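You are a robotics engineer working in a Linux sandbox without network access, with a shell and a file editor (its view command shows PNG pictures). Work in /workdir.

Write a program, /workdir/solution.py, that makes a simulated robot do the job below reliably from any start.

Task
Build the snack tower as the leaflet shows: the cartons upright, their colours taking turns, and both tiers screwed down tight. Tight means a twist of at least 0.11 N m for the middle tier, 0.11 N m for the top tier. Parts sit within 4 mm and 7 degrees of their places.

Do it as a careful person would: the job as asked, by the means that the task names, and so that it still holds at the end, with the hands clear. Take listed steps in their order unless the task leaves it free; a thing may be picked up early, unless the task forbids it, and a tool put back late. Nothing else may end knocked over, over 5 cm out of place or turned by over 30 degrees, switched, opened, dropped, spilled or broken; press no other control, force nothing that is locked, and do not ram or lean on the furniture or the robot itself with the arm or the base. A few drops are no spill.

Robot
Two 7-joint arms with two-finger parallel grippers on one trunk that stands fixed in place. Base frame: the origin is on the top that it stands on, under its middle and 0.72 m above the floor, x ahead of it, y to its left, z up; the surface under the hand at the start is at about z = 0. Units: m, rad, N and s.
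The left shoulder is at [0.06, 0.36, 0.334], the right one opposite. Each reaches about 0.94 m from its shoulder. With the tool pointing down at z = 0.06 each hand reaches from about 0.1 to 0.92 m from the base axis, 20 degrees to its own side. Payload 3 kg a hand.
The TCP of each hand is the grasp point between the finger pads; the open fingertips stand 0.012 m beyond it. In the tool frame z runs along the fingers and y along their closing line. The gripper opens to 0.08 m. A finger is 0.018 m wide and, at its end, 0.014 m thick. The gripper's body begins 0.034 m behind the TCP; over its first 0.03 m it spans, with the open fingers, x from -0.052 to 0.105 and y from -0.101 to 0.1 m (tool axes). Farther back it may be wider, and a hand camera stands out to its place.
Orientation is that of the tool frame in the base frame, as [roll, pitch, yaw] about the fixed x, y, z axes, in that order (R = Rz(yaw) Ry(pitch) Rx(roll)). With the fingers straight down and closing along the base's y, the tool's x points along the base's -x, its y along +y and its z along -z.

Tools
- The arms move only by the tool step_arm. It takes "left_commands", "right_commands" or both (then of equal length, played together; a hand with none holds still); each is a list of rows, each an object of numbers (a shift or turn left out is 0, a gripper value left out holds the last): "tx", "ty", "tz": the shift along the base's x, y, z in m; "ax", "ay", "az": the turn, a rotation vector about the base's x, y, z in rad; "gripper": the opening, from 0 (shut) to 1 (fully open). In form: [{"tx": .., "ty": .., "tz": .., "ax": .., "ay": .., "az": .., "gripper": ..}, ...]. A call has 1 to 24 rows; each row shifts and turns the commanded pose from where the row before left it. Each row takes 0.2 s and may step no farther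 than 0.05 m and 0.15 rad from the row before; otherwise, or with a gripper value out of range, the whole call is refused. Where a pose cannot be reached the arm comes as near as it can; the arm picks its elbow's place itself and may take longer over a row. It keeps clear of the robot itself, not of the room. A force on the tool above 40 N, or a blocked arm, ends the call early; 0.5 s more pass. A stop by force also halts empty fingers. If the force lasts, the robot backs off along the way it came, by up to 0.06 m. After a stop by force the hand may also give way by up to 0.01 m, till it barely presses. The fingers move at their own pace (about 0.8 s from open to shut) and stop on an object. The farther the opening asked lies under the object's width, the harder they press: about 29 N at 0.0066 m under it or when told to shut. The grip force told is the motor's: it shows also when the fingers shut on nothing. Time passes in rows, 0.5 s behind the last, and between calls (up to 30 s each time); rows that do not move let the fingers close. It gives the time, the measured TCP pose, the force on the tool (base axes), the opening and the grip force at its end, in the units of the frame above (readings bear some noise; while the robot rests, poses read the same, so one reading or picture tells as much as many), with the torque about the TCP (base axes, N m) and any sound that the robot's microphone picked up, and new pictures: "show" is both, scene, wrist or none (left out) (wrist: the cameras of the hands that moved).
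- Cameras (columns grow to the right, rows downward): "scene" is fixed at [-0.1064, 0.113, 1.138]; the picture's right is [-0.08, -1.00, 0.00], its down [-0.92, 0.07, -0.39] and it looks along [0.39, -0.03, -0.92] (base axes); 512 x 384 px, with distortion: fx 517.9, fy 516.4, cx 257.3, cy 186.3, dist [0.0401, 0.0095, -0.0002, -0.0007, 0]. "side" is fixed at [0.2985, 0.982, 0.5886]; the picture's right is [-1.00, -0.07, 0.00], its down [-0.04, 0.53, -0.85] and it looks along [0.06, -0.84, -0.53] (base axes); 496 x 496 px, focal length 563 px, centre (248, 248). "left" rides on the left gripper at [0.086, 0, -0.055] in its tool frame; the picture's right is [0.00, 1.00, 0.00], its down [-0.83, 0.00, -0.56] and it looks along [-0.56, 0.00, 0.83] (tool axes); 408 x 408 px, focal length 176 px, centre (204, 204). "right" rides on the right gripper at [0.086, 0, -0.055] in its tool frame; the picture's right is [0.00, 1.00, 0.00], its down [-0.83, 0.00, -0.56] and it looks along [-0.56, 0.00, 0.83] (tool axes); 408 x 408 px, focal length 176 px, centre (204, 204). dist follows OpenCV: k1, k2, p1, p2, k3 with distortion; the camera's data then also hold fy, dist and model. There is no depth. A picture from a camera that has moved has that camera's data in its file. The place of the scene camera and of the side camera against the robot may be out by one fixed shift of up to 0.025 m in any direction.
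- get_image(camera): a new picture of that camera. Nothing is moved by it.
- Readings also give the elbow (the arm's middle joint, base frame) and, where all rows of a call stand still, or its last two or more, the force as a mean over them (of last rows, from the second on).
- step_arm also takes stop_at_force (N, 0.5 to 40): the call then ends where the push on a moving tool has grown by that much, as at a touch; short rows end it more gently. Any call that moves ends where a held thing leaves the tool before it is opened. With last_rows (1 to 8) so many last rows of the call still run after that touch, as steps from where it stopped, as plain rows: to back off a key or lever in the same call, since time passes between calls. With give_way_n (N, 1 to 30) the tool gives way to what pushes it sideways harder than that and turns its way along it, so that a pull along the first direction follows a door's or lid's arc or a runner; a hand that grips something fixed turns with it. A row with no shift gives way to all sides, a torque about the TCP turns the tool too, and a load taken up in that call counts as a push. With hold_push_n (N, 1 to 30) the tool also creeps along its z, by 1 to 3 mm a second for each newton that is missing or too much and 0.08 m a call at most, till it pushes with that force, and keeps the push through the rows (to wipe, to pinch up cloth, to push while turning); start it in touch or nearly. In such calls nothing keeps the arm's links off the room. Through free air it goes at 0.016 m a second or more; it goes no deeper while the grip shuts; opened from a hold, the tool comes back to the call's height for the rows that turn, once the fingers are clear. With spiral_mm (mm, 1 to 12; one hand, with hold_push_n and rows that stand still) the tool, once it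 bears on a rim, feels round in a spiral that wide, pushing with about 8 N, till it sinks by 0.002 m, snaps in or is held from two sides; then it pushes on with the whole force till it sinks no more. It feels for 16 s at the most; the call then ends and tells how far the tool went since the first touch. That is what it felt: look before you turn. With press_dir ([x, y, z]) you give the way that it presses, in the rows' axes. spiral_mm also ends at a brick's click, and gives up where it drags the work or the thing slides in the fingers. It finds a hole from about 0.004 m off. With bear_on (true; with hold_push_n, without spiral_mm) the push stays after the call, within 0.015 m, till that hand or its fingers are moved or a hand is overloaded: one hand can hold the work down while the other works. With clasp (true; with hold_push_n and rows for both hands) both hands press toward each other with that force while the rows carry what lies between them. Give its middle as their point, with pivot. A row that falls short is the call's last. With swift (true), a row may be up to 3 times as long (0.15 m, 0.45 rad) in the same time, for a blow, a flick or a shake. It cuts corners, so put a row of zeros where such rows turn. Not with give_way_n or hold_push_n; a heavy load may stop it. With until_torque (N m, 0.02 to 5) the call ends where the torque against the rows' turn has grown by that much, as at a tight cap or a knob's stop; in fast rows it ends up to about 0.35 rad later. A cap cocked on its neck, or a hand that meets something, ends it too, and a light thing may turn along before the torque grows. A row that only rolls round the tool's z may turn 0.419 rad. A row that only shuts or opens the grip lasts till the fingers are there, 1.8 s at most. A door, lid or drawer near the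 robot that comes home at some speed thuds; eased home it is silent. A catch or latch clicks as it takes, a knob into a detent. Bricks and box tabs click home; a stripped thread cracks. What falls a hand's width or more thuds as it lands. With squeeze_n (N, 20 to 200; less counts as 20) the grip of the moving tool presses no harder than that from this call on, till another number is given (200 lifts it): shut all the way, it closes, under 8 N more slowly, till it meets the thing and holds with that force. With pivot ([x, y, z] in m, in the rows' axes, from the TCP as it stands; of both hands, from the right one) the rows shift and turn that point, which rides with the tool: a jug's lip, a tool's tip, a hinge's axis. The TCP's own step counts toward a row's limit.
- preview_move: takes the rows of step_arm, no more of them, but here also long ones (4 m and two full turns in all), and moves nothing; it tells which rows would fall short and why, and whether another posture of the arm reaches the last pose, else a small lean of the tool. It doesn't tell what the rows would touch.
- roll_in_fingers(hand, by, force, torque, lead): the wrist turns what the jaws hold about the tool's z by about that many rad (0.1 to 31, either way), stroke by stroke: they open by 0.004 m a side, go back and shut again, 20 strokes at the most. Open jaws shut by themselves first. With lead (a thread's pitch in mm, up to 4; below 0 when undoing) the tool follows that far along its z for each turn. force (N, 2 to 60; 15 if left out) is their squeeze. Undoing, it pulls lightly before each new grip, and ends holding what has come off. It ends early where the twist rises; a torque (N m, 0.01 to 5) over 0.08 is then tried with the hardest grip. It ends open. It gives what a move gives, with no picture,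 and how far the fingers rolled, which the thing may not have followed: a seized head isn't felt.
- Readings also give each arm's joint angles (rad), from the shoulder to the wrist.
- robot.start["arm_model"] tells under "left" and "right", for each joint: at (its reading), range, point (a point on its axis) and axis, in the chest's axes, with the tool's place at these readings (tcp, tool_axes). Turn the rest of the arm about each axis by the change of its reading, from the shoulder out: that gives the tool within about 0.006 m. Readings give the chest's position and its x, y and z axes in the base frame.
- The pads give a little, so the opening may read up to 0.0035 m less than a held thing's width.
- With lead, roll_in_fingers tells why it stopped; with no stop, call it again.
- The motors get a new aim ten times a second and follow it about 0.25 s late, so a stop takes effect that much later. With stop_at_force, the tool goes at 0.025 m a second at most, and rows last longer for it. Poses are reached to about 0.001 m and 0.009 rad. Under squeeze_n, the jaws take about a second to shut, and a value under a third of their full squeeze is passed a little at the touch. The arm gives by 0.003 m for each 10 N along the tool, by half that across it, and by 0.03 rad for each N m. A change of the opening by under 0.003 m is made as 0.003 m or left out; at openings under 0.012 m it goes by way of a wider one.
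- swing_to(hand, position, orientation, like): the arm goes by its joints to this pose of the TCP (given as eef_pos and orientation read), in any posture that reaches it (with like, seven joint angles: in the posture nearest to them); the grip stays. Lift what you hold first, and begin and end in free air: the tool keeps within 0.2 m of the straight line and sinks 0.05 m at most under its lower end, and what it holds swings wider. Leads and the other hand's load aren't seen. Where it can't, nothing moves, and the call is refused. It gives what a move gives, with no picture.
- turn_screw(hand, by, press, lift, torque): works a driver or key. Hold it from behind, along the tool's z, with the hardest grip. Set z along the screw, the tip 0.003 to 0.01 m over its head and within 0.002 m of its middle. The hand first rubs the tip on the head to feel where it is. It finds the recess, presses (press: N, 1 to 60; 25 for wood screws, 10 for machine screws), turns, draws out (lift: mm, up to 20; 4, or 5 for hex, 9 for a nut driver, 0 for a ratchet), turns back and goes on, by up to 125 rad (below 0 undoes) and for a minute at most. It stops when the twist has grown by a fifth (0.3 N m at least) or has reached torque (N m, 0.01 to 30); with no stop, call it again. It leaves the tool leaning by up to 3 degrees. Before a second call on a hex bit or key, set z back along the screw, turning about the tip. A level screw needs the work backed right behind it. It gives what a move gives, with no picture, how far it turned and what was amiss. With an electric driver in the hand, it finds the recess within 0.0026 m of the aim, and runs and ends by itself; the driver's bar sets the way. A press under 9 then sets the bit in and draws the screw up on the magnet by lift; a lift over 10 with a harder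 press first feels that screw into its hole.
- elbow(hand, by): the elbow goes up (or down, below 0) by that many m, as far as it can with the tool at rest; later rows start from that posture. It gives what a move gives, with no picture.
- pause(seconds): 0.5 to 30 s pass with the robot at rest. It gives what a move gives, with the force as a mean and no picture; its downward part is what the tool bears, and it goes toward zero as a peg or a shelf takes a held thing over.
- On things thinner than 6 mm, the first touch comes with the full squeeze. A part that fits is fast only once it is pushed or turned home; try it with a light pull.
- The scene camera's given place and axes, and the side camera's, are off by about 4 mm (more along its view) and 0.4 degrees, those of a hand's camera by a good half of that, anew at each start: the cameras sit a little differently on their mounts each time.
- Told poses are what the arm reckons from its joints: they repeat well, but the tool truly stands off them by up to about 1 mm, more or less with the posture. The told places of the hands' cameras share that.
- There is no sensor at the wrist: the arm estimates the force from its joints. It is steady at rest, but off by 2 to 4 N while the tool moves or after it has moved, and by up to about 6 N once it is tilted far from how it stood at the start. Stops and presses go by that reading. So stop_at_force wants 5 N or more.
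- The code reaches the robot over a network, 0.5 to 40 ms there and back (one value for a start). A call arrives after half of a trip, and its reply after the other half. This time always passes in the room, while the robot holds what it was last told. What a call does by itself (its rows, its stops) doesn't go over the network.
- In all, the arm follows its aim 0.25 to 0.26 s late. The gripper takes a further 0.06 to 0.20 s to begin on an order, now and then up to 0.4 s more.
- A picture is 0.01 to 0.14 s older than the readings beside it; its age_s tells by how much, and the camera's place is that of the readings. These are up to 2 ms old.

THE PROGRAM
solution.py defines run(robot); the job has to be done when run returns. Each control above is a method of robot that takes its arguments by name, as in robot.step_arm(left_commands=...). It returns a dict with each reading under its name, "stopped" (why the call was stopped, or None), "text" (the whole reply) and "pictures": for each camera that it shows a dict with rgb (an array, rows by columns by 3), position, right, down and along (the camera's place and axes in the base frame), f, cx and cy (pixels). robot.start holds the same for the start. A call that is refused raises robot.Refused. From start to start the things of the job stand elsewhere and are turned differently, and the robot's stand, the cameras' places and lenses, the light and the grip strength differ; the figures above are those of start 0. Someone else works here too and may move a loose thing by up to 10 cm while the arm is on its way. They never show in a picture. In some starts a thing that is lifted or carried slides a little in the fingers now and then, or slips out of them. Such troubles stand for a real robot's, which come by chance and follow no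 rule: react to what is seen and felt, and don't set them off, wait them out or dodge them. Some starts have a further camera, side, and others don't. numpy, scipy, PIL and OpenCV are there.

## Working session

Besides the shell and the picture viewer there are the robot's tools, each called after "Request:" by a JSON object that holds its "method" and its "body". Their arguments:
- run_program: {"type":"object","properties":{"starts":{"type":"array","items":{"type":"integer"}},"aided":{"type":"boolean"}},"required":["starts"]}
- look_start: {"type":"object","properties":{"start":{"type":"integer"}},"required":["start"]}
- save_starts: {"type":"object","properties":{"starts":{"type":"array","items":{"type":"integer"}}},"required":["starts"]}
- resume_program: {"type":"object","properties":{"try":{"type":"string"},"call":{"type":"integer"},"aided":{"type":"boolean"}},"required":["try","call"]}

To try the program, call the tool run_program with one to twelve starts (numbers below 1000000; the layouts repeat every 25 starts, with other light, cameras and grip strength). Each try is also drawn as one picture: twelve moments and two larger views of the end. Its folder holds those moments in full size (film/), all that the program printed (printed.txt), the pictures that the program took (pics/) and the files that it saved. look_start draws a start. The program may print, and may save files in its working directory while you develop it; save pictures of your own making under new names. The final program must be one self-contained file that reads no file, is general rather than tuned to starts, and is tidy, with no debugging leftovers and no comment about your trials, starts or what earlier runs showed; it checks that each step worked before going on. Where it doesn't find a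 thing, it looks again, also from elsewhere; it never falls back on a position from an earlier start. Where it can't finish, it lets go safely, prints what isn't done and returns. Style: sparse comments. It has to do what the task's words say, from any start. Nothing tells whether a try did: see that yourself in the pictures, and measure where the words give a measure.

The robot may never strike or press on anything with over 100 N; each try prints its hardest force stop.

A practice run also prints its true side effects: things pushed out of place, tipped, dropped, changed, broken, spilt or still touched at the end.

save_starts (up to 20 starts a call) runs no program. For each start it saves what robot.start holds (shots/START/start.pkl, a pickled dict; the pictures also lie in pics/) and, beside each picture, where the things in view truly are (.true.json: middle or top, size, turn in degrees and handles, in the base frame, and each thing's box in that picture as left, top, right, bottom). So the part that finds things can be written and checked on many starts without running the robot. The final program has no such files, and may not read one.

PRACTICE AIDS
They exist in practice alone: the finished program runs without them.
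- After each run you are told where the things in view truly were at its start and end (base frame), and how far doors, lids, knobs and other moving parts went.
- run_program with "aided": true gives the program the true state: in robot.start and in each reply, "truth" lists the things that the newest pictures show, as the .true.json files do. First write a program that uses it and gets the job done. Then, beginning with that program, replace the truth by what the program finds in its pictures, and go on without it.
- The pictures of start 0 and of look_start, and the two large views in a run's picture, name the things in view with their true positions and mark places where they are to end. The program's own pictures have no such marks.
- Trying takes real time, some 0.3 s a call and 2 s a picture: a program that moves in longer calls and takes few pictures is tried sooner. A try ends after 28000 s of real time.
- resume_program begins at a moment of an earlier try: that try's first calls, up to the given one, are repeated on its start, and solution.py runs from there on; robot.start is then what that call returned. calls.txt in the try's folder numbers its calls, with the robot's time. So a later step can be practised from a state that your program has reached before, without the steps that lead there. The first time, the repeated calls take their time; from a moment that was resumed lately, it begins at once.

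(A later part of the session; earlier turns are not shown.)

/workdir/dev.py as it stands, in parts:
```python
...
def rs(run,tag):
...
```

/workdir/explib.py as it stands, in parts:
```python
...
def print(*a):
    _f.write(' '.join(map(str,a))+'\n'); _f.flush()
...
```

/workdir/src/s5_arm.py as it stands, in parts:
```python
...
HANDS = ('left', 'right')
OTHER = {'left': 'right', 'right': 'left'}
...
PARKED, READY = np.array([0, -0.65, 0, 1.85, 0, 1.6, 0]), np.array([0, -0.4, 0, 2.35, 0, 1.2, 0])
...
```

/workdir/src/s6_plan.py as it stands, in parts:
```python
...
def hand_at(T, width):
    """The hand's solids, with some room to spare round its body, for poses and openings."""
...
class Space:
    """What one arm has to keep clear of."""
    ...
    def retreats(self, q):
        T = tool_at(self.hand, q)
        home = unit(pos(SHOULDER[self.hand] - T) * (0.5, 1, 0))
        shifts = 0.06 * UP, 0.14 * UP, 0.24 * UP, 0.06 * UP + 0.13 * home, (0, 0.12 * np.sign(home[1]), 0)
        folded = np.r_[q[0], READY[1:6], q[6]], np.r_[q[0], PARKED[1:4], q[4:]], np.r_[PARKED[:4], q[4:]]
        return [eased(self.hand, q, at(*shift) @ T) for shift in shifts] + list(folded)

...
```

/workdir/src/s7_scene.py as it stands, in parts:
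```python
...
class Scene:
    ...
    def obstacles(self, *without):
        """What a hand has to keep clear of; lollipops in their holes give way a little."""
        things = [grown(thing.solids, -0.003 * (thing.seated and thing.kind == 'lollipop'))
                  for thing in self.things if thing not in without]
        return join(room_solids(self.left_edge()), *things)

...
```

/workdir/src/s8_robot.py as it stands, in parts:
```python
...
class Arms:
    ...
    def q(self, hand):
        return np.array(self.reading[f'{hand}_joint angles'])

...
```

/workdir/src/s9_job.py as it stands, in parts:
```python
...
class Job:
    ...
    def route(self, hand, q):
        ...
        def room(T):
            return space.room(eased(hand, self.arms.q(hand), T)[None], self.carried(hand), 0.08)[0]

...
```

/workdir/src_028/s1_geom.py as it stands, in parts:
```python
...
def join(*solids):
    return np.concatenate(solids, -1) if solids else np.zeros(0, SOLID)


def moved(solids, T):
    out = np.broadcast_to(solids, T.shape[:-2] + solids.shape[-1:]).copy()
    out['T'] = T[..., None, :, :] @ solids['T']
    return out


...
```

```bash
cd /workdir && grep -v 'MOCK HIT' runs/m53/out.txt | grep -n '' | awk '/MOVE seat lollipop/{c++} c>=1' | head -110 | cut -c1-200
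```

```text
447:MOVE seat lollipop[ 0.461 -0.282  0.019] lean 82 -> [0.398 0.071 0.266] lean 0 right cost 1.4 w21 tilt 10/72 [0.2s] real 43
448:   417 299 swin r dq 0.00 e(0.0 0.0 -0.0) q[ 0.3 -0.  -0.   2.7 -0.4  0.5 -1.2] z138.8 w18.0 
449:   418 300 step r n1 g37.4 e(0.0 0.0 0.0|0.0 0.0 0.0) F[0, 0, 0] Tz 0 z138.8 w37.4 
450:  look v120 0.1s lollipop q0.94 d(0.0 -0.1 -0.1|0.0 -0.0 0.0) err(0.0 -0.1 -0.1) tilt 81.8/82;
451:   420 301 step r n18 by(-0.2 -0.1 -89.8|1.0 1.5 0.2) e(-0.0 -0.0 0.0|0.0 0.0 0.0) F[0, 0, 0] Tz 0 z49.0 w37.4 
452:  look v121 0.1s lollipop q0.94 d(0.0 0.0 0.2|0.3 0.1 0.0) err(0.0 -0.0 -0.1) tilt 81.5/82;
453:   422 302 step r n11 by(0.9 -4.2 -24.5|-0.0 -0.0 0.0) e(-0.0 -0.0 -0.0|-0.0 -0.0 0.0) F[0, 0, 0] Tz 0 z24.5 w37.4 
454:   423 303 step r n1 g0.0 e(0.0 0.0 0.0|0.0 0.0 0.0) F[0, 0, 0] Tz 0 z24.5 w19.7 
455:   424 304 step r n3 by(0.0 0.0 26.0|0.0 0.0 0.0) e(-0.0 -0.0 0.0|0.0 -0.0 -0.0) F[0, 0, 0] Tz 0 z50.5 w19.7 
456:   425 305 swin r dq 0.00 e(0.0 0.0 0.0) q[ 0.2 -0.  -0.   2.7 -0.4  0.5 -1.2] z140.2 w19.7 
457:  look v122 0.1s hold q0.94 (0.0 -0.0 -0.0|0.0 -0.0 -0.0) err(1.3 0.2 0.0) tilt 83.1/83;
458: PUT seat lollipop[ 0.461 -0.282  0.135] lean 83 -> [0.398 0.071 0.266] lean 0 right cost 1.0 w21 tilt 72 [0.0s]
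459:   427 306 swin r dq 0.00 e(0.0 0.0 0.0) q[ 0.1 -0.3  0.6  2.5  1.8  1.  -2.1] z396.7 w19.7 
460:   428 307 step l n1 g80.0 e(0.0 0.0 0.0|0.0 0.0 0.0) F[0, 0, 0] Tz 0 z686.0 w80.0 
461:   429 308 swin l dq 0.00 e(0.0 0.0 0.0) q[ 0.2  0.1 -0.2  2.3  0.9  1.7  1.3] z260.3 w80.0 
462:   430 309 paus r {'seconds': 0.5} z396.7 w19.7 
463:  look v123 0.2s hold q0.94 (0.0 -0.0 -0.0|0.0 -0.0 -0.0) err(1.3 -0.0 -0.1) tilt 1.0/2;
464:   432 310 swin r dq 0.00 e(0.0 0.0 0.0) q[ 0.1 -0.2  0.6  2.5  1.9  1.  -2.2] z353.7 w19.7 
465:   433 311 step r n3 by(0.0 0.0 -12.0|-0.0 -0.0 0.0) e(-0.0 -0.0 0.0|-0.0 -0.0 -0.0) F[0, 0, 0] Tz 0 z341.7 w19.7 
466:   434 312 paus r {'seconds': 0.5} z341.7 w19.7 
467:  look v124 0.2s hold q0.94 (0.0 -0.0 -0.0|0.0 -0.0 -0.0) err(1.3 -0.0 -0.1) tilt 1.0/2;
468:   436 313 swin l dq 0.00 e(0.0 0.0 -0.0) q[ 0.3 -0.3 -0.   2.6  1.4  0.9 -0.6] z312.7 w80.0 
469:   437 314 paus r {'seconds': 0.5} z341.7 w19.7 
470:  look v125 0.2s hold q0.94 (0.0 -0.0 -0.0|0.0 -0.0 -0.0) err(1.3 -0.0 -0.1) tilt 1.0/2;
471:   439 315 swin r dq 0.00 e(0.0 0.0 0.0) q[ 0.1 -0.3  0.6  2.5  1.8  1.  -2.1] z396.7 w19.7 
472:   440 316 paus r {'seconds': 0.5} z396.7 w19.7 
473:  look v126 0.2s hold q0.94 (0.0 -0.0 -0.0|0.0 -0.0 -0.0) err(1.3 -0.0 -0.1) tilt 1.0/2;
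474:   442 317 swin l dq 0.00 e(0.0 0.0 0.0) q[ 0.  -0.6  0.   2.9  1.5  0.8 -0.5] z334.3 w80.0 
475:   443 318 swin l dq 0.00 e(0.0 0.0 0.0) q[ 0.2 -0.7  0.6  2.9  2.5  0.2 -0.5] z303.0 w80.0 
476:   444 319 paus r {'seconds': 0.5} z396.7 w19.7 
477:  look v127 0.2s hold q0.94 (0.0 -0.0 -0.0|0.0 -0.0 -0.0) err(1.3 -0.0 -0.1) tilt 1.0/2;
478:   446 320 swin r dq 0.00 e(0.0 0.0 0.0) q[ 0.1 -0.2  0.6  2.5  1.9  1.  -2.2] z353.7 w19.7 
479:   447 321 step r n3 by(0.0 0.0 -12.0|-0.0 -0.0 0.0) e(-0.0 -0.0 0.0|-0.0 -0.0 -0.0) F[0, 0, 0] Tz 0 z341.7 w19.7 
480:   448 322 paus r {'seconds': 0.5} z341.7 w19.7 
481:  look v128 0.2s hold q0.94 (0.0 -0.0 -0.0|0.0 -0.0 -0.0) err(1.3 -0.0 -0.1) tilt 1.0/2;
482:  stick [124, 125, 128, 123, 126, 127] d(0.3 0.2 0.7|-1.1 3.0 -0.0) q2.83 tip(-3.2 -1.0 0.8) shifts ['(0.0 0.0 -0.0)', '(0.2 0.2 0.1)', '(0.1 -0.0 0.2)'] err(0.1 -0.3 0.7) tilt 2.4/2
483:   450 323 step r n8 by(-0.5 -0.6 -35.7|0.4 -2.4 0.2) e(-0.0 -0.0 0.0|0.0 -0.0 -0.0) F[0, 0, 0] Tz 0 z306.0 w19.7 
484:   451 324 step r n4 by(0.0 0.0 -19.0|-0.0 0.0 0.0) e(-0.0 -0.0 0.0|-0.0 0.0 -0.0) F[0, 0, 0] Tz 0 z287.0 w19.7 
485:   452 325 step r n1 by(0.0 0.0 -3.0|0.0 -0.0 0.0) e(-0.0 -0.0 0.0|0.0 -0.0 0.0) F[0, 0, 0] Tz 0 z284.0 w19.7 
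486:   453 326 step r n1 by(0.0 0.0 -2.0|-0.0 0.0 -0.0) e(-0.0 -0.0 0.0|-0.0 -0.0 -0.0) F[0, 0, 0] Tz 0 z282.0 w19.7 
487:   454 327 step r n8 by(0.0 0.0 -16.0|0.0 0.0 0.0) e(-0.0 -0.0 0.0|0.0 -0.0 -0.0) F[0, 0, 0] Tz 0 z266.0 w19.7 
488:   455 328 step r n1 g30.4 e(0.0 0.0 0.0|0.0 0.0 0.0) F[0, 0, 0] Tz 0 z266.0 w30.4 
489:   456 329 step r n3 by(-0.2 -23.9 7.3|0.0 0.0 0.0) e(-0.0 -0.0 0.0|0.0 0.0 -0.0) F[0, 0, 0] Tz 0 z273.3 w30.4 
490:   457 330 swin r dq 0.00 e(0.0 0.0 0.0) q[ 0.  -0.3  0.6  2.5  1.8  1.  -2.2] z364.5 w30.4 
491:  look v129 0.2s lollipop q0.54 d(0.6 -0.4 0.2|-0.0 -0.0 0.0) err(0.5 -0.2 -0.5) tilt 0.0/0;
492: SEATED lollipop (0.6 -0.4 0.2|0.0 0.0 -0.0)
493:MOVE aside lollipop[ 0.282 -0.258  0.019] lean 77 -> [ 0.403 -0.174  0.022] lean 82 left cost 5.6 w21 tilt 0/5 [0.4s] real 48
494:   459 331 swin r dq 0.00 e(0.0 0.0 0.0) q[ 0.  -0.6  0.   1.8  0.   1.6 -1.8] z686.0 w30.4 
495:   460 332 swin l dq 0.00 e(0.0 0.0 0.0) q[ 0.5 -0.6  0.3  2.6  1.   0.8 -1.8] z362.7 w80.0 
496:   461 333 swin l dq 0.00 e(0.0 0.0 0.0) q[ 0.8  0.6  0.4  1.8 -0.3  0.8 -3.3] z135.7 w80.0 
497:   462 334 step l n1 g44.5 e(0.0 0.0 0.0|0.0 0.0 0.0) F[0, 0, 0] Tz 0 z135.7 w44.5 
498:  look v130 0.1s lollipop q0.90 d(0.2 -0.0 -0.0|-0.1 0.2 -0.3) err(0.0 0.1 0.2) tilt 77.1/77;
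499:   464 335 step l n18 by(0.2 0.2 -90.0|0.2 0.3 -0.4) e(-0.0 0.0 0.0|-0.0 -0.0 0.0) F[0, 0, 0] Tz 0 z45.7 w44.5 
500:  look v131 0.1s lollipop q0.94 d(-0.1 0.1 -0.1|-0.2 0.1 0.3) err(0.0 0.1 0.2) tilt 77.3/77;
501:   466 336 step l n10 by(-0.1 0.1 -20.1|0.0 0.0 0.3) e(-0.0 0.0 0.0|-0.0 -0.0 0.0) F[0, 0, 0] Tz 0 z25.6 w44.5 
502:   467 337 step l n1 g0.0 e(0.0 0.0 0.0|0.0 0.0 0.0) F[0, 0, 0] Tz 0 z25.6 w19.7 
503:   468 338 step l n3 by(0.0 0.0 26.0|0.0 0.0 0.0) e(-0.0 0.0 0.0|-0.0 -0.0 -0.0) F[0, 0, 0] Tz 0 z51.6 w19.7 
504:   469 339 swin l dq 0.00 e(0.0 0.0 0.0) q[ 0.8  0.6  0.4  1.8 -0.3  0.8 -3.3] z141.7 w19.7 
505:  look v132 0.1s hold q0.94 (0.0 0.0 0.0|0.0 -0.0 -0.0) err(-19.1 7.5 2.3) tilt 76.8/72;
506: PUT aside lollipop[ 0.282 -0.258  0.135] lean 77 -> [ 0.403 -0.174  0.022] lean 82 left cost 3.3 w21 tilt 5 [0.3s]
507:   471 340 swin l dq 0.00 e(0.0 0.0 0.0) q[ 0.9  0.5  0.2  2.  -0.2  0.6 -1.7] z144.4 w19.7 
508:  look v133 0.1s hold q0.94 (0.0 0.0 0.0|0.0 -0.0 -0.0) err(-2.3 -20.3 3.1) tilt 82.7/76;
509:   473 341 step l n18 by(-0.0 0.1 -89.2|0.2 0.4 -0.1) e(-0.0 0.0 0.0|-0.0 -0.0 0.0) F[0, 0, 0] Tz 0 z55.2 w19.7 
510:  look v134 0.1s hold q0.94 (0.0 0.0 0.0|0.0 -0.0 -0.0) err(-2.3 -20.3 3.1) tilt 82.2/76;
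511:   475 342 step l n4 by(0.0 -0.0 -21.0|0.0 0.0 -0.0) e(-0.0 0.0 0.0|-0.0 -0.0 0.0) F[0, 0, 0] Tz 0 z34.2 w19.7 
512:   476 343 step l n4 by(0.0 -0.0 -5.0|0.0 0.0 0.0) e(-0.0 0.0 0.0|-0.0 0.0 0.0) F[0, 0, 0] Tz 0 z29.2 w19.7 
513:  look v135 0.1s hold q0.94 (0.0 0.0 0.0|0.0 -0.0 -0.0) err(-2.3 -20.3 3.1) tilt 82.2/76;
514:   478 344 step l n1 g37.5 e(0.0 0.0 0.0|0.0 0.0 0.0) F[0, 0, 0] Tz 0 z29.2 w37.5 
515:   479 345 step l n2 by(-1.7 0.8 19.9|0.0 0.0 0.0) e(-0.0 0.0 0.0|-0.0 -0.0 -0.0) F[0, 0, 0] Tz 0 z49.1 w37.5 
516:   480 346 swin l dq 0.00 e(0.0 0.0 0.0) q[ 0.9  0.5  0.2  2.  -0.2  0.6 -1.7] z138.3 w37.5 
517:  look v136 0.1s lollipop q0.94 d(0.0 0.0 0.0|0.0 0.0 0.0) err(-2.9 -20.4 3.1) tilt 82.2/82; DOUBT lollipop[ 0.4  -0.17  0.02]
518:   482 347 swin l dq 0.00 e(0.0 0.0 -0.0) q[ 1.   0.7  0.1  1.4 -0.2  1.3 -0.4] z203.1 w37.5 
519:  look v137 0.1s DOUBT lollipop[ 0.4  -0.17  0.02]
520:   484 348 swin l dq 0.00 e(0.0 0.0 0.0) q[ 1.   0.3  0.3  2.1 -0.5  0.7  1.6] z191.1 w37.5 
521:  look v138 0.2s DOUBT lollipop[ 0.4  -0.17  0.02]
522:   486 349 swin l dq 0.00 e(0.0 0.0 0.0) q[ 0.8  0.7  0.   1.3  0.2  1.3 -2.4] z191.1 w37.5 
523:  look v139 0.1s DOUBT lollipop[ 0.4  -0.17  0.02]
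524: FOUND [0.4s] lollipop[ 0.4  -0.17  0.02] q0.92 missing {}
525:MOVE seat lollipop[ 0.403 -0.174  0.019] lean 82 -> [0.379 0.057 0.266] lean 0 right cost 1.8 w21 tilt 10/72 [0.1s] real 51
526:   488 350 swin l dq 0.00 e(0.0 0.0 0.0) q[ 0.7  0.3  0.   1.8  0.2  1.2 -2.5] z251.1 w37.5 
527:   489 351 swin l dq 0.00 e(0.0 0.0 0.0) q[ 0.  -0.6  0.   1.8  0.   1.6 -1.8] z686.0 w37.5 
528:   490 352 swin r dq 0.00 e(0.0 0.0 0.0) q[ 0.6 -0.1 -0.   2.9  0.2  0.2 -3. ] z138.6 w30.4 
529:   491 353 step r n1 g27.4 e(0.0 0.0 0.0|0.0 0.0 0.0) F[0, 0, 0] Tz 0 z138.6 w27.4 
530:  look v140 0.1s lollipop q0.93 d(-0.0 -0.0 -0.1|0.0 -0.0 0.1) err(-0.0 0.0 -0.1) tilt 81.8/82;
531:   493 354 step r n18 by(-3.4 -1.4 -89.6|-4.7 -3.4 -1.3) e(-0.0 -0.0 -0.0|0.0 -0.0 0.0) F[0, 0, 0] Tz 0 z49.0 w27.4 
532:   494 355 swin r dq 0.00 e(0.0 0.0 0.0) q[ 0.7  0.3 -0.1  2.8  0.6 -0.1 -3.2] z49.0 w27.4 
533:  look v141 0.1s lollipop q0.93 d(-0.0 -0.0 0.0|0.0 -0.0 -0.0) err(-0.1 0.0 -0.1) tilt 81.9/82;
534:   496 356 step r n11 by(4.2 0.9 -24.6|-0.0 -0.0 -0.0) e(-0.0 -0.0 -0.0|0.0 -0.0 0.0) F[0, 0, 0] Tz 0 z24.4 w27.4 
535:   497 357 step r n1 g0.0 e(0.0 0.0 0.0|0.0 0.0 0.0) F[0, 0, 0] Tz 0 z24.4 w19.7 
536:   498 358 step r n3 by(0.0 0.0 26.0|0.0 0.0 0.0) e(-0.0 -0.0 -0.0|0.0 -0.0 0.0) F[0, 0, 0] Tz 0 z50.4 w19.7 
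537:   499 359 swin r dq 0.00 e(0.0 0.0 0.0) q[ 0.6 -0.1 -0.1  2.9  0.2  0.2 -3. ] z139.9 w19.7 
538:  look v142 0.1s hold q0.93 (0.0 -0.0 -0.0|0.0 0.0 0.0) err(-0.4 1.1 0.0) tilt 80.4/80;
539: PUT seat lollipop[ 0.405 -0.172  0.134] lean 80 -> [0.379 0.057 0.266] lean 0 right cost 1.0 w21 tilt 72 [0.0s]
540:   501 360 swin r dq 0.00 e(-0.0 0.0 0.0) q[ 1.1 -0.4 -0.2  2.5  2.   0.5 -2.2] z396.6 w19.7 
541:   502 361 step l n1 g80.0 e(0.0 0.0 0.0|0.0 0.0 0.0) F[0, 0, 0] Tz 0 z686.0 w80.0 
542:   503 362 swin l dq 0.00 e(0.0 0.0 0.0) q[ 0.4  0.2 -0.2  2.1  0.9  1.8 -3.3] z309.8 w80.0 
543:   504 363 paus r {'seconds': 0.5} z396.6 w19.7 
544:  look v143 0.2s hold q0.93 (0.0 -0.0 -0.0|0.0 0.0 0.0) err(1.2 -0.1 0.0) tilt 1.8/2;
545:   506 364 swin r dq 0.00 e(-0.0 0.0 -0.0) q[ 1.1 -0.3 -0.3  2.6  2.1  0.6 -2.4] z353.7 w19.7 
546:   507 365 step r n2 by(0.0 0.0 -12.0|-0.0 0.0 0.0) e(-0.0 0.0 -0.0|0.0 -0.0 -0.0) F[0, 0, 0] Tz 0 z341.7 w19.7 
547:   508 366 paus r {'seconds': 0.5} z341.7 w19.7 
548:  look v144 0.2s hold q0.93 (0.0 -0.0 -0.0|0.0 0.0 0.0) err(1.2 -0.1 0.0) tilt 1.5/2;
549:SETBACK the hole is not to be seen
550:   510 367 swin l dq 0.00 e(0.0 0.0 0.0) q[ 0.  -0.6  0.   1.8  0.   1.6 -1.8] z686.0 w80.0 
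551:   511 368 swin r dq 0.00 e(-0.0 0.0 0.0) q[ 0.5  0.5  0.7  1.5 -0.4  1.6 -3.5] z347.4 w19.7 
552:  look v145 0.1s hold q0.93 (0.0 -0.0 -0.0|0.0 0.0 0.0) err(-1.2 -0.1 -0.0) tilt 56.8/57;
553: PUT seat lollipop[0.393 0.17  0.342] lean 57 -> [0.379 0.057 0.266] lean 0 right cost 1.7 w21 tilt 72 [0.0s]
554:   513 369 swin r dq 0.00 e(0.0 0.0 0.0) q[ 0.5 -0.4  0.4  2.5 -2.6  0.3 -3.5] z396.6 w19.7 
555:   514 370 swin l dq 0.00 e(0.0 0.0 0.0) q[ 0.3  0.2  0.2  1.8  0.3  1.9 -2.6] z340.9 w80.0 
556:   515 371 paus r {'seconds': 0.5} z396.6 w19.7 
```

```bash
cd /workdir && grep -v 'MOCK HIT' runs/m53/out.txt | grep -n '' | sed -n '556,900p' | grep 'MOVE\|PUT\|SETBACK\|SEATED\|FOUND\|DOUBT' | cut -c1-200 | head -70; grep -n 'no free way' -B4 runs/m53/out.txt | head -60 | cut -c1-200
```

```text
586: SEATED lollipop (0.3 -0.6 0.2|0.0 0.0 -0.0)
587:MOVE roll lollipop[ 0.264 -0.382  0.018] lean 83 -> [ 0.234 -0.375  0.018] lean 83 left cost 6.7 w0 tilt 15/15 [0.7s] real 57
603:  look v155 0.1s DOUBT lollipop[ 0.25 -0.38  0.02]
605:  look v156 0.1s DOUBT lollipop[ 0.25 -0.38  0.02]
607:  look v157 0.1s DOUBT lollipop[ 0.25 -0.38  0.02]
608: FOUND [0.3s] lollipop[ 0.26 -0.38  0.01] q0.76 missing {}
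609:MOVE rake lollipop[0.398 0.071 0.258] lean 0 -> [ 0.273 -0.353  0.076] lean 0 left cost 2.5 w21 tilt 0/0 [1.0s] real 59
629: PUT seat lollipop[ 0.282 -0.359  0.196] lean 15 -> [0.401 0.048 0.266] lean 0 left cost 0.0 w21 tilt 0 [0.0s]
668: SEATED lollipop (-0.2 -0.1 0.0|0.0 0.0 0.0)
669:MOVE rake lollipop[0.379 0.057 0.258] lean 0 -> [ 0.273 -0.353  0.076] lean 0 left cost 2.5 w21 tilt 0/0 [1.2s] real 65
690: PUT seat lollipop[ 0.282 -0.359  0.196] lean 15 -> [0.379 0.057 0.266] lean 0 left cost 0.2 w21 tilt 0 [0.0s]
717: SEATED lollipop (-0.7 1.0 0.1|0.0 0.0 0.0)
718:MOVE rake lollipop[0.401 0.048 0.258] lean 0 -> [ 0.273 -0.353  0.076] lean 0 left cost 2.6 w21 tilt 0/0 [1.3s] real 72
740: PUT seat lollipop[ 0.282 -0.359  0.196] lean 15 -> [0.401 0.048 0.266] lean 0 left cost 0.4 w21 tilt 0 [0.0s]
774: SEATED lollipop (-1.0 0.2 0.2|0.0 0.0 0.0)
775:MOVE rake lollipop[0.401 0.048 0.258] lean 0 -> [ 0.273 -0.353  0.076] lean 0 left cost 2.9 w21 tilt 10/10 [1.5s] real 79
798: PUT seat lollipop[ 0.281 -0.359  0.195] lean 25 -> [0.401 0.048 0.266] lean 0 left cost 0.8 w21 tilt 10 [0.0s]
837: SEATED lollipop (-0.4 -0.0 0.1|0.0 0.0 0.0)
838:MOVE rake lollipop[0.379 0.057 0.258] lean 0 -> [ 0.273 -0.353  0.076] lean 0 left cost 3.0 w21 tilt 10/10 [2.2s] real 87
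859: PUT seat lollipop[ 0.282 -0.359  0.195] lean 5 -> [0.379 0.057 0.266] lean 0 left cost 1.1 w21 tilt 10 [0.0s]
885: SEATED lollipop (-0.9 1.3 0.2|0.0 0.0 0.0)
886:MOVE rake lollipop[0.401 0.048 0.258] lean 0 -> [ 0.273 -0.353  0.076] lean 0 left cost 3.1 w21 tilt 20/20 [3.3s] real 96
943-   848 630 paus r {'seconds': 0.5} z318.0 w80.0 
944-  look v220 0.2s hold q0.55 (0.0 0.0 0.0|0.0 -0.0 -0.0) err(0.0 -0.1 -0.1) tilt 0.9/1;
945-SETBACK no places to watch from
946- PUT seat lollipop[0.401 0.048 0.34 ] lean 1 -> [0.401 0.048 0.266] lean 0 left cost 1.1 w21 tilt 20 [0.0s]
947:SETBACK no free way
948- PUT seat lollipop[0.401 0.048 0.34 ] lean 1 -> [0.401 0.048 0.266] lean 0 left cost 1.3 w21 tilt 20 [0.0s]
949:SETBACK no free way
950- PUT seat lollipop[0.401 0.048 0.34 ] lean 1 -> [0.401 0.048 0.266] lean 0 left cost 2.2 w21 tilt 20 [0.0s]
951:SETBACK no free way
952- PUT seat lollipop[0.401 0.048 0.34 ] lean 1 -> [0.398 0.071 0.266] lean 0 left cost 2.9 w21 tilt 20 [0.0s]
953:SETBACK no free way
954- PUT seat lollipop[0.401 0.048 0.34 ] lean 1 -> [0.401 0.048 0.266] lean 0 left cost 3.3 w21 tilt 20 [0.0s]
955:SETBACK no free way
956- PUT seat lollipop[0.401 0.048 0.34 ] lean 1 -> [0.398 0.071 0.266] lean 0 left cost 4.0 w21 tilt 20 [0.0s]
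957:SETBACK no free way
--
1150- FOUND [1.7s] missing {'lollipop': 1}
1151-  look v229 0.2s DOUBT lollipop[0.4  0.05 0.02]
1152- FOUND [1.8s] missing {'lollipop': 1}
1153-MOVE aside lollipop[ 0.259 -0.381  0.011] lean 85 -> [ 0.423 -0.214  0.022] lean 82 left cost 8.8 w21 tilt 0/2 [5.8s] real 125
1154:SETBACK no free way
```

```bash
cd /workdir && sed -n '915,975p' runs/m53/out.txt | cut -c1-200; cat dev.py | head -60
```

```text
   822 610 swin l dq 0.00 e(0.0 0.0 0.0) q[-0.6 -0.2  1.2  2.   0.3  1.6 -2.8] z378.4 w30.4 
   823 611 step l n1 g37.4 e(0.0 0.0 0.0|0.0 0.0 0.0) F[0, 0, 0] Tz 0 z378.4 w37.4 
  look v214 0.2s lollipop q0.54 d(-0.1 -0.2 0.6|-0.9 -3.6 0.0) err(1.6 -0.3 0.0) tilt 3.7/0;
   825 612 step l n18 by(-0.9 0.4 -89.1|-0.6 -0.4 0.1) e(-0.0 0.0 0.0|-0.0 -0.0 0.0) F[0, 0, 0] Tz 0 z289.3 w37.4 
  look v215 0.2s lollipop q0.55 d(0.0 -0.1 -0.1|0.2 -0.2 0.0) err(1.8 -0.3 -0.0) tilt 3.9/0;
   827 613 step l n11 by(-8.5 0.8 -23.5|0.0 0.0 0.0) e(-0.0 0.0 0.0|-0.0 -0.0 0.0) F[0, 0, 0] Tz 0 z265.7 w37.4 
   828 614 step l n1 g0.0 e(0.0 0.0 0.0|0.0 0.0 0.0) F[0, 0, 0] Tz 0 z265.7 w19.7 
MOCK HIT top
   829 615 step l n4 by(0.0 0.0 40.0|0.0 0.0 0.0) e(-0.0 0.0 0.0|-0.0 -0.0 0.0) F[0, 0, 0] Tz 0 z305.7 w19.7 
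   830 616 swin l dq 0.00 e(-0.0 -0.0 -0.0) q[-0.6 -0.3  1.1  2.   0.4  1.6 -2.8] z395.0 w19.7 
  look v216 0.2s hold q0.55 (0.0 0.0 0.0|0.0 -0.0 -0.0) err(-0.1 0.0 -0.1) tilt 0.2/0;
   832 617 swin l dq 0.00 e(0.0 0.0 0.0) q[ 1.   0.6  0.2  1.6 -0.1  0.6 -0.1] z212.1 w19.7 
  look v217 0.1s hold q0.55 (0.0 0.0 0.0|0.0 -0.0 -0.0) err(0.0 -0.1 -0.1) tilt 0.8/1;
   834 618 step l n21 by(-49.8 -1.9 -89.9|0.5 0.7 -0.4) e(-0.0 0.0 0.0|-0.0 -0.0 0.0) F[0, 0, 0] Tz 0 z122.2 w19.7 
   835 619 step l n17 by(0.0 -0.0 -40.0|0.0 0.0 -0.0) e(-0.0 0.0 0.0|-0.0 -0.0 -0.0) F[0, 0, 0] Tz 0 z82.2 w19.7 
   836 620 step l n22 by(-51.2 20.2 -0.0|0.0 0.0 0.0) e(-0.0 0.0 0.0|-0.0 -0.0 0.0) F[0, 0, 0] Tz 0 z82.2 w19.7 
   837 621 step l n5 by(0.0 0.0 40.0|0.0 0.0 0.0) e(-0.0 0.0 0.0|-0.0 -0.0 -0.0) F[0, 0, 0] Tz 0 z122.2 w19.7 
   838 622 step l n6 by(-15.0 26.0 40.0|0.0 0.0 0.0) e(-0.0 0.0 0.0|-0.0 0.0 -0.0) F[0, 0, 0] Tz 0 z162.2 w19.7 
   839 623 swin l dq 0.00 e(0.0 0.0 0.0) q[ 1.   0.7  0.3  1.4  0.1  0.9 -1.2] z200.2 w19.7 
  look v218 0.1s hold q0.55 (0.0 0.0 0.0|0.0 -0.0 -0.0) err(-0.0 -0.0 -0.1) tilt 5.0/5;
 PUT seat lollipop[ 0.282 -0.358  0.193] lean 5 -> [0.401 0.048 0.266] lean 0 left cost 1.0 w21 tilt 20 [0.0s]
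   841 624 swin l dq 0.00 e(0.0 0.0 0.0) q[ 0.6 -0.5  0.1  2.5  0.3  0.8 -0.6] z402.0 w19.7 
   842 625 swin r dq 0.00 e(0.0 0.0 -0.0) q[ 0.  -0.4  0.   2.4  0.   1.2  0.3] z383.9 w80.0 
   843 626 swin r dq 0.00 e(0.0 0.0 -0.0) q[ 0.6 -0.4  0.2  2.7  2.3  0.3 -0.6] z318.0 w80.0 
   844 627 paus r {'seconds': 0.5} z318.0 w80.0 
  look v219 0.2s hold q0.55 (0.0 0.0 0.0|0.0 -0.0 -0.0) err(0.0 -0.1 -0.1) tilt 0.9/1;
   846 628 swin l dq 0.00 e(0.0 0.0 0.0) q[ 0.6 -0.4  0.1  2.6  0.3  0.7 -0.6] z359.0 w19.7 
   847 629 step l n3 by(0.0 0.0 -12.0|-0.0 0.0 -0.0) e(-0.0 0.0 0.0|0.0 -0.0 -0.0) F[0, 0, 0] Tz 0 z347.0 w19.7 
   848 630 paus r {'seconds': 0.5} z318.0 w80.0 
  look v220 0.2s hold q0.55 (0.0 0.0 0.0|0.0 -0.0 -0.0) err(0.0 -0.1 -0.1) tilt 0.9/1;
SETBACK no places to watch from
 PUT seat lollipop[0.401 0.048 0.34 ] lean 1 -> [0.401 0.048 0.266] lean 0 left cost 1.1 w21 tilt 20 [0.0s]
SETBACK no free way
 PUT seat lollipop[0.401 0.048 0.34 ] lean 1 -> [0.401 0.048 0.266] lean 0 left cost 1.3 w21 tilt 20 [0.0s]
SETBACK no free way
 PUT seat lollipop[0.401 0.048 0.34 ] lean 1 -> [0.401 0.048 0.266] lean 0 left cost 2.2 w21 tilt 20 [0.0s]
SETBACK no free way
 PUT seat lollipop[0.401 0.048 0.34 ] lean 1 -> [0.398 0.071 0.266] lean 0 left cost 2.9 w21 tilt 20 [0.0s]
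SETBACK no free way
 PUT seat lollipop[0.401 0.048 0.34 ] lean 1 -> [0.401 0.048 0.266] lean 0 left cost 3.3 w21 tilt 20 [0.0s]
SETBACK no free way
 PUT seat lollipop[0.401 0.048 0.34 ] lean 1 -> [0.398 0.071 0.266] lean 0 left cost 4.0 w21 tilt 20 [0.0s]
SETBACK no free way
 PUT None [0.6s]
MOCK HIT lollipop
MOCK HIT lollipop
MOCK HIT lollipop
MOCK HIT top
MOCK HIT lollipop
MOCK HIT top
MOCK HIT lollipop
MOCK HIT middle
MOCK HIT top
MOCK HIT lollipop
MOCK HIT middle
MOCK HIT top
MOCK HIT lollipop
MOCK HIT middle
MOCK HIT top
MOCK HIT lollipop
MOCK HIT middle
import glob, pickle, time, sys, os
from util import save, grid
exec(''.join(open(f).read() for f in sorted(glob.glob('/workdir/src/s[0-9]*.py'))))
np.set_printoptions(precision=4,suppress=True,linewidth=170)
def tool_of(st,h):
    T=at(*st[h+'_eef_pos']); T[:3,:3]=Rotation.from_euler('xyz',st[h+'_orientation']).as_matrix(); return T
def logviews(path,cal=True):
    out=[]; L=[l for l in pickle.load(open(path+'/log.pkl','rb')) if l['cam'] in('left','right')]
    f=path+'/skew.pkl'
    if not os.path.exists(f): pickle.dump({h:camera_skew([l['pic'] for l in L if l['cam']==h][:6],.08) for h in set(l['cam'] for l in L)},open(f,'wb'))
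    sk=pickle.load(open(f,'rb'))
    for l in L:
        h=l['cam']; st=l['state']; o='left' if h=='right' else 'right'
        B=moved(grown(hand_solids(st[h+'_width'])[:6],.002),tool_of(st,h))
        if 'arm_solids' in globals(): B=join(B,arm_solids(o,np.array([st[o+'_joint angles']]),hand_solids(st[o+'_width']))[0])
        v=View(l['pic'],B,sk[h] if cal else np.eye(4)); v.hand=h; v.log=l; v.width=st[h+'_width']; v.skew=sk[h]; out.append(v)
    return out
def orthos(V,z,res=.002,x=(.8,0),y=(.8,-.85)):
    X,Y=np.meshgrid(np.arange(x[0],x[1],-res),np.arange(y[0],y[1],-res),indexing='ij'); P=np.stack([X,Y,X*0+z],-1); A=[]
    for v in V:
        px,d=v.project(P); im=lookup(v.rgb,px); im[~v.shows(px)|((px[...,1]>245)&(np.abs(px[...,0]-204)>60))|(d<.05)]=np.nan; A.append(im)
    A=np.sort(np.array(A),0); n=(~np.isnan(A)).sum(0)
    return np.nan_to_num(np.take_along_axis(A,(n//2)[None].clip(0,len(V)-1),0)[0]).clip(0,255).astype(np.uint8)
def overlay(v,items,k=3,crop=None,others=None,size=None):
    im=cv2.resize(np.clip(v.rgb,0,255).astype(np.uint8),None,fx=k,fy=k,interpolation=cv2.INTER_CUBIC); P=[]
    for sh,T in items:
        e=open_edges(v,sh,T,join() if others is None else others,most=2000)
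        for p,pl in zip(e['pixel'],e['plain']):
            cv2.circle(im,tuple(np.round(((p+.5)*k-.5)*8).astype(int)),5 if k<3 else 8,(0,160,255) if pl else (0,255,0),-1,cv2.LINE_AA,3); P.append(p)
    if crop and P:
        P=np.array(P); c=(P.min(0)+P.max(0))/2; r=np.ptp(P,axis=0).max()/2+crop
        a=np.maximum((c-r)*k,0).astype(int); b=((c+r)*k).astype(int); im=im[a[1]:b[1],a[0]:b[0]]
    if size: s=size/max(im.shape[:2]); im=cv2.resize(im,None,fx=s,fy=s,interpolation=cv2.INTER_AREA if s<1 else cv2.INTER_LINEAR)
    return im
def backp(v,u,w,z):
    d=axes(v.T)@np.r_[(np.array([u,w])-v.centre)/v.f,1]; o=pos(v.T); return o+d*(z-o[2])/d[2]
def tri(*obs):
    A=np.zeros((3,3));b=np.zeros(3)
    for v,u,w in obs:
        d=unit(axes(v.T)@np.r_[(np.array([u,w])-v.centre)/v.f,1]); M=np.eye(3)-np.outer(d,d); A+=M; b+=M@pos(v.T)
    return np.linalg.solve(A,b)
SURVEYS={**{s:f'runs/004_start{s}' for s in range(4)},**{s:f'runs/005_start{s}' for s in(4,5,6,7,9,10,11)},**{s:f'runs/006_start{s}' for s in(8,12,13,14,15,16,17,18,19,20,21,23)}}
def rv(run,n):
    d=pickle.load(open(f'/workdir/runs/{run}/v{n}.pkl','rb')); v=View(d['pic'],d['blockers'],d['skew']); v.n=n; v.state=d['state']; v.hand=d['hand']; return v
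def rs(run,tag):
    d=pickle.load(open(f'/workdir/runs/{run}/{tag if isinstance(tag,str) else "s%d"%tag}.pkl','rb')); sc=Scene(); sc.mishaps=d['mishaps']; C={}; sc.held=None
    for t in d['things']:
        th=Thing.__new__(Thing); th.__dict__.update(t); th.shape=SHAPES[t['kind']]; th.tight|=th.kind not in TIERS
        for n in t['views']:
            if n not in C: C[n]=rv(run,n); C[n].T=C[n].tool@MOUNT@d['skew'][C[n].hand]
        th.views=[C[n] for n in t['views']]; sc.things.append(th)
        if t['held']: sc.held=th
    sc.d=d; return sc
def show(run,ns,name='a',k=2,size=None,c=3,marks=True):
    ims=[]
    for n in ns:
        v=rv(run,n); sc=rs(run,n) if os.path.exists(f'/workdir/runs/{run}/s{n}.pkl') else Scene()
        ims.append(overlay(v,[(t.shape,t.T) for t in sc.things if t.shape.radius<.15 and (marks is True or t.kind in marks)],k,others=sc.solids() if sc.things else None,size=size))
    save(name,grid(ims,min(c,len(ims))))
def plan_view(sc,k=600):
```

```bash
cd /workdir && export OMP_NUM_THREADS=1 && cat > t.py <<'E'
from dev import *
sc=rs('m53',220); d=sc.d; q=d['q']
held=sc.held
car={'left':join(hand_at(np.eye(4),.02),moved(held.shape.solids,d['hold'])),'right':hand_at(np.eye(4),.08)}
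for h in HANDS:
    sp=Space(h,sc.obstacles(held),q[OTHER[h]])
    t=time.time()
    print(h,'room',sp.room(q[h][None],car[h],.05), sp.route(q[h],np.r_[PARKED[:6],np.clip(q[h][6],-1.8,.3)],car[h]),time.time()-t)
    for r in sp.retreats(q[h]):
        qq=np.linspace(q[h],r,12); print('   ',(sp.room(qq,car[h],.05)*1000).round())
E
python t.py; cat ed.py
```

```text
left room [0.0024] [array([ 0.    , -0.65  ,  0.    ,  1.85  ,  0.    ,  1.6   , -0.6492])] 0.00393986701965332
    [ 2.  5.  9. 13. 17. 20. 22. 24. 27. 30. 34. 38.]
    [ 2. 10. 18. 21. 28. 37. 34. 34. 36. 42. 50. 50.]
    [ 2. 16. 21. 31. 25. 29. 42. 43. 49. 50. 50. 50.]
    [ 2. 12. 23. 35. 47. 50. 50. 50. 50. 50. 50. 50.]
    [ 2. 12. 22. 32. 41. 49. 50. 50. 50. 50. 50. 50.]
    [ 2.  5.  9. 13. 17. 23. 28. 35. 41. 47. 50. 50.]
    [ 2. 25. 23. 46. 50. 50. 50. 50. 50. 50. 50. 50.]
    [ 2. 35. 47. 50. 50. 50. 50. 50. 50. 50. 50. 50.]
right room [0.0024] None 0.12804198265075684
    [ 2.  0. -1. -2. -1. -1.  0.  1.  2.  3.  5.  6.]
    [ 2. -3. -3. -2. -0.  2.  4.  7. 11. 16. 14.  8.]
    [  2.  -7.  -9.  -9.  -6.  -0.   6.  14.   8.   2.  -5. -11.]
    [  2.   8.  17.  25.   8.  -9. -26. -43. -60. -66. -66. -66.]
    [  2.   8.  16.  25.  31.  20.  10.  -1. -12. -22. -33. -43.]
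    [  2.  -4. -21. -30. -23. -28. -30. -28. -16.  -9.  14.  44.]
    [  2. -10.  -6.   6.  27.  46.  41.  36.  31.  26.  21.  16.]
    [ 2.  3. 34. 50. 50. 50. 50. 50. 50. 50. 50. 50.]
import glob
def rep(a,b,n=1):
    hits=[f for f in sorted(glob.glob('/workdir/src/s*.py')) if a in open(f).read()]
    assert len(hits)==1,(a,hits)
    s=open(hits[0]).read(); assert n==0 or s.count(a)==n,(a,s.count(a))
    open(hits[0],'w').write(s.replace(a,b))
def between(a,z,b):
    hits=[f for f in sorted(glob.glob('/workdir/src/s*.py')) if a in open(f).read()]
    assert len(hits)==1,(a,hits)
    s=open(hits[0]).read(); assert s.count(a)==1; i=s.index(a); j=s.index(z,i+1) if z else len(s)
    open(hits[0],'w').write(s[:i]+b+s[j:])
```

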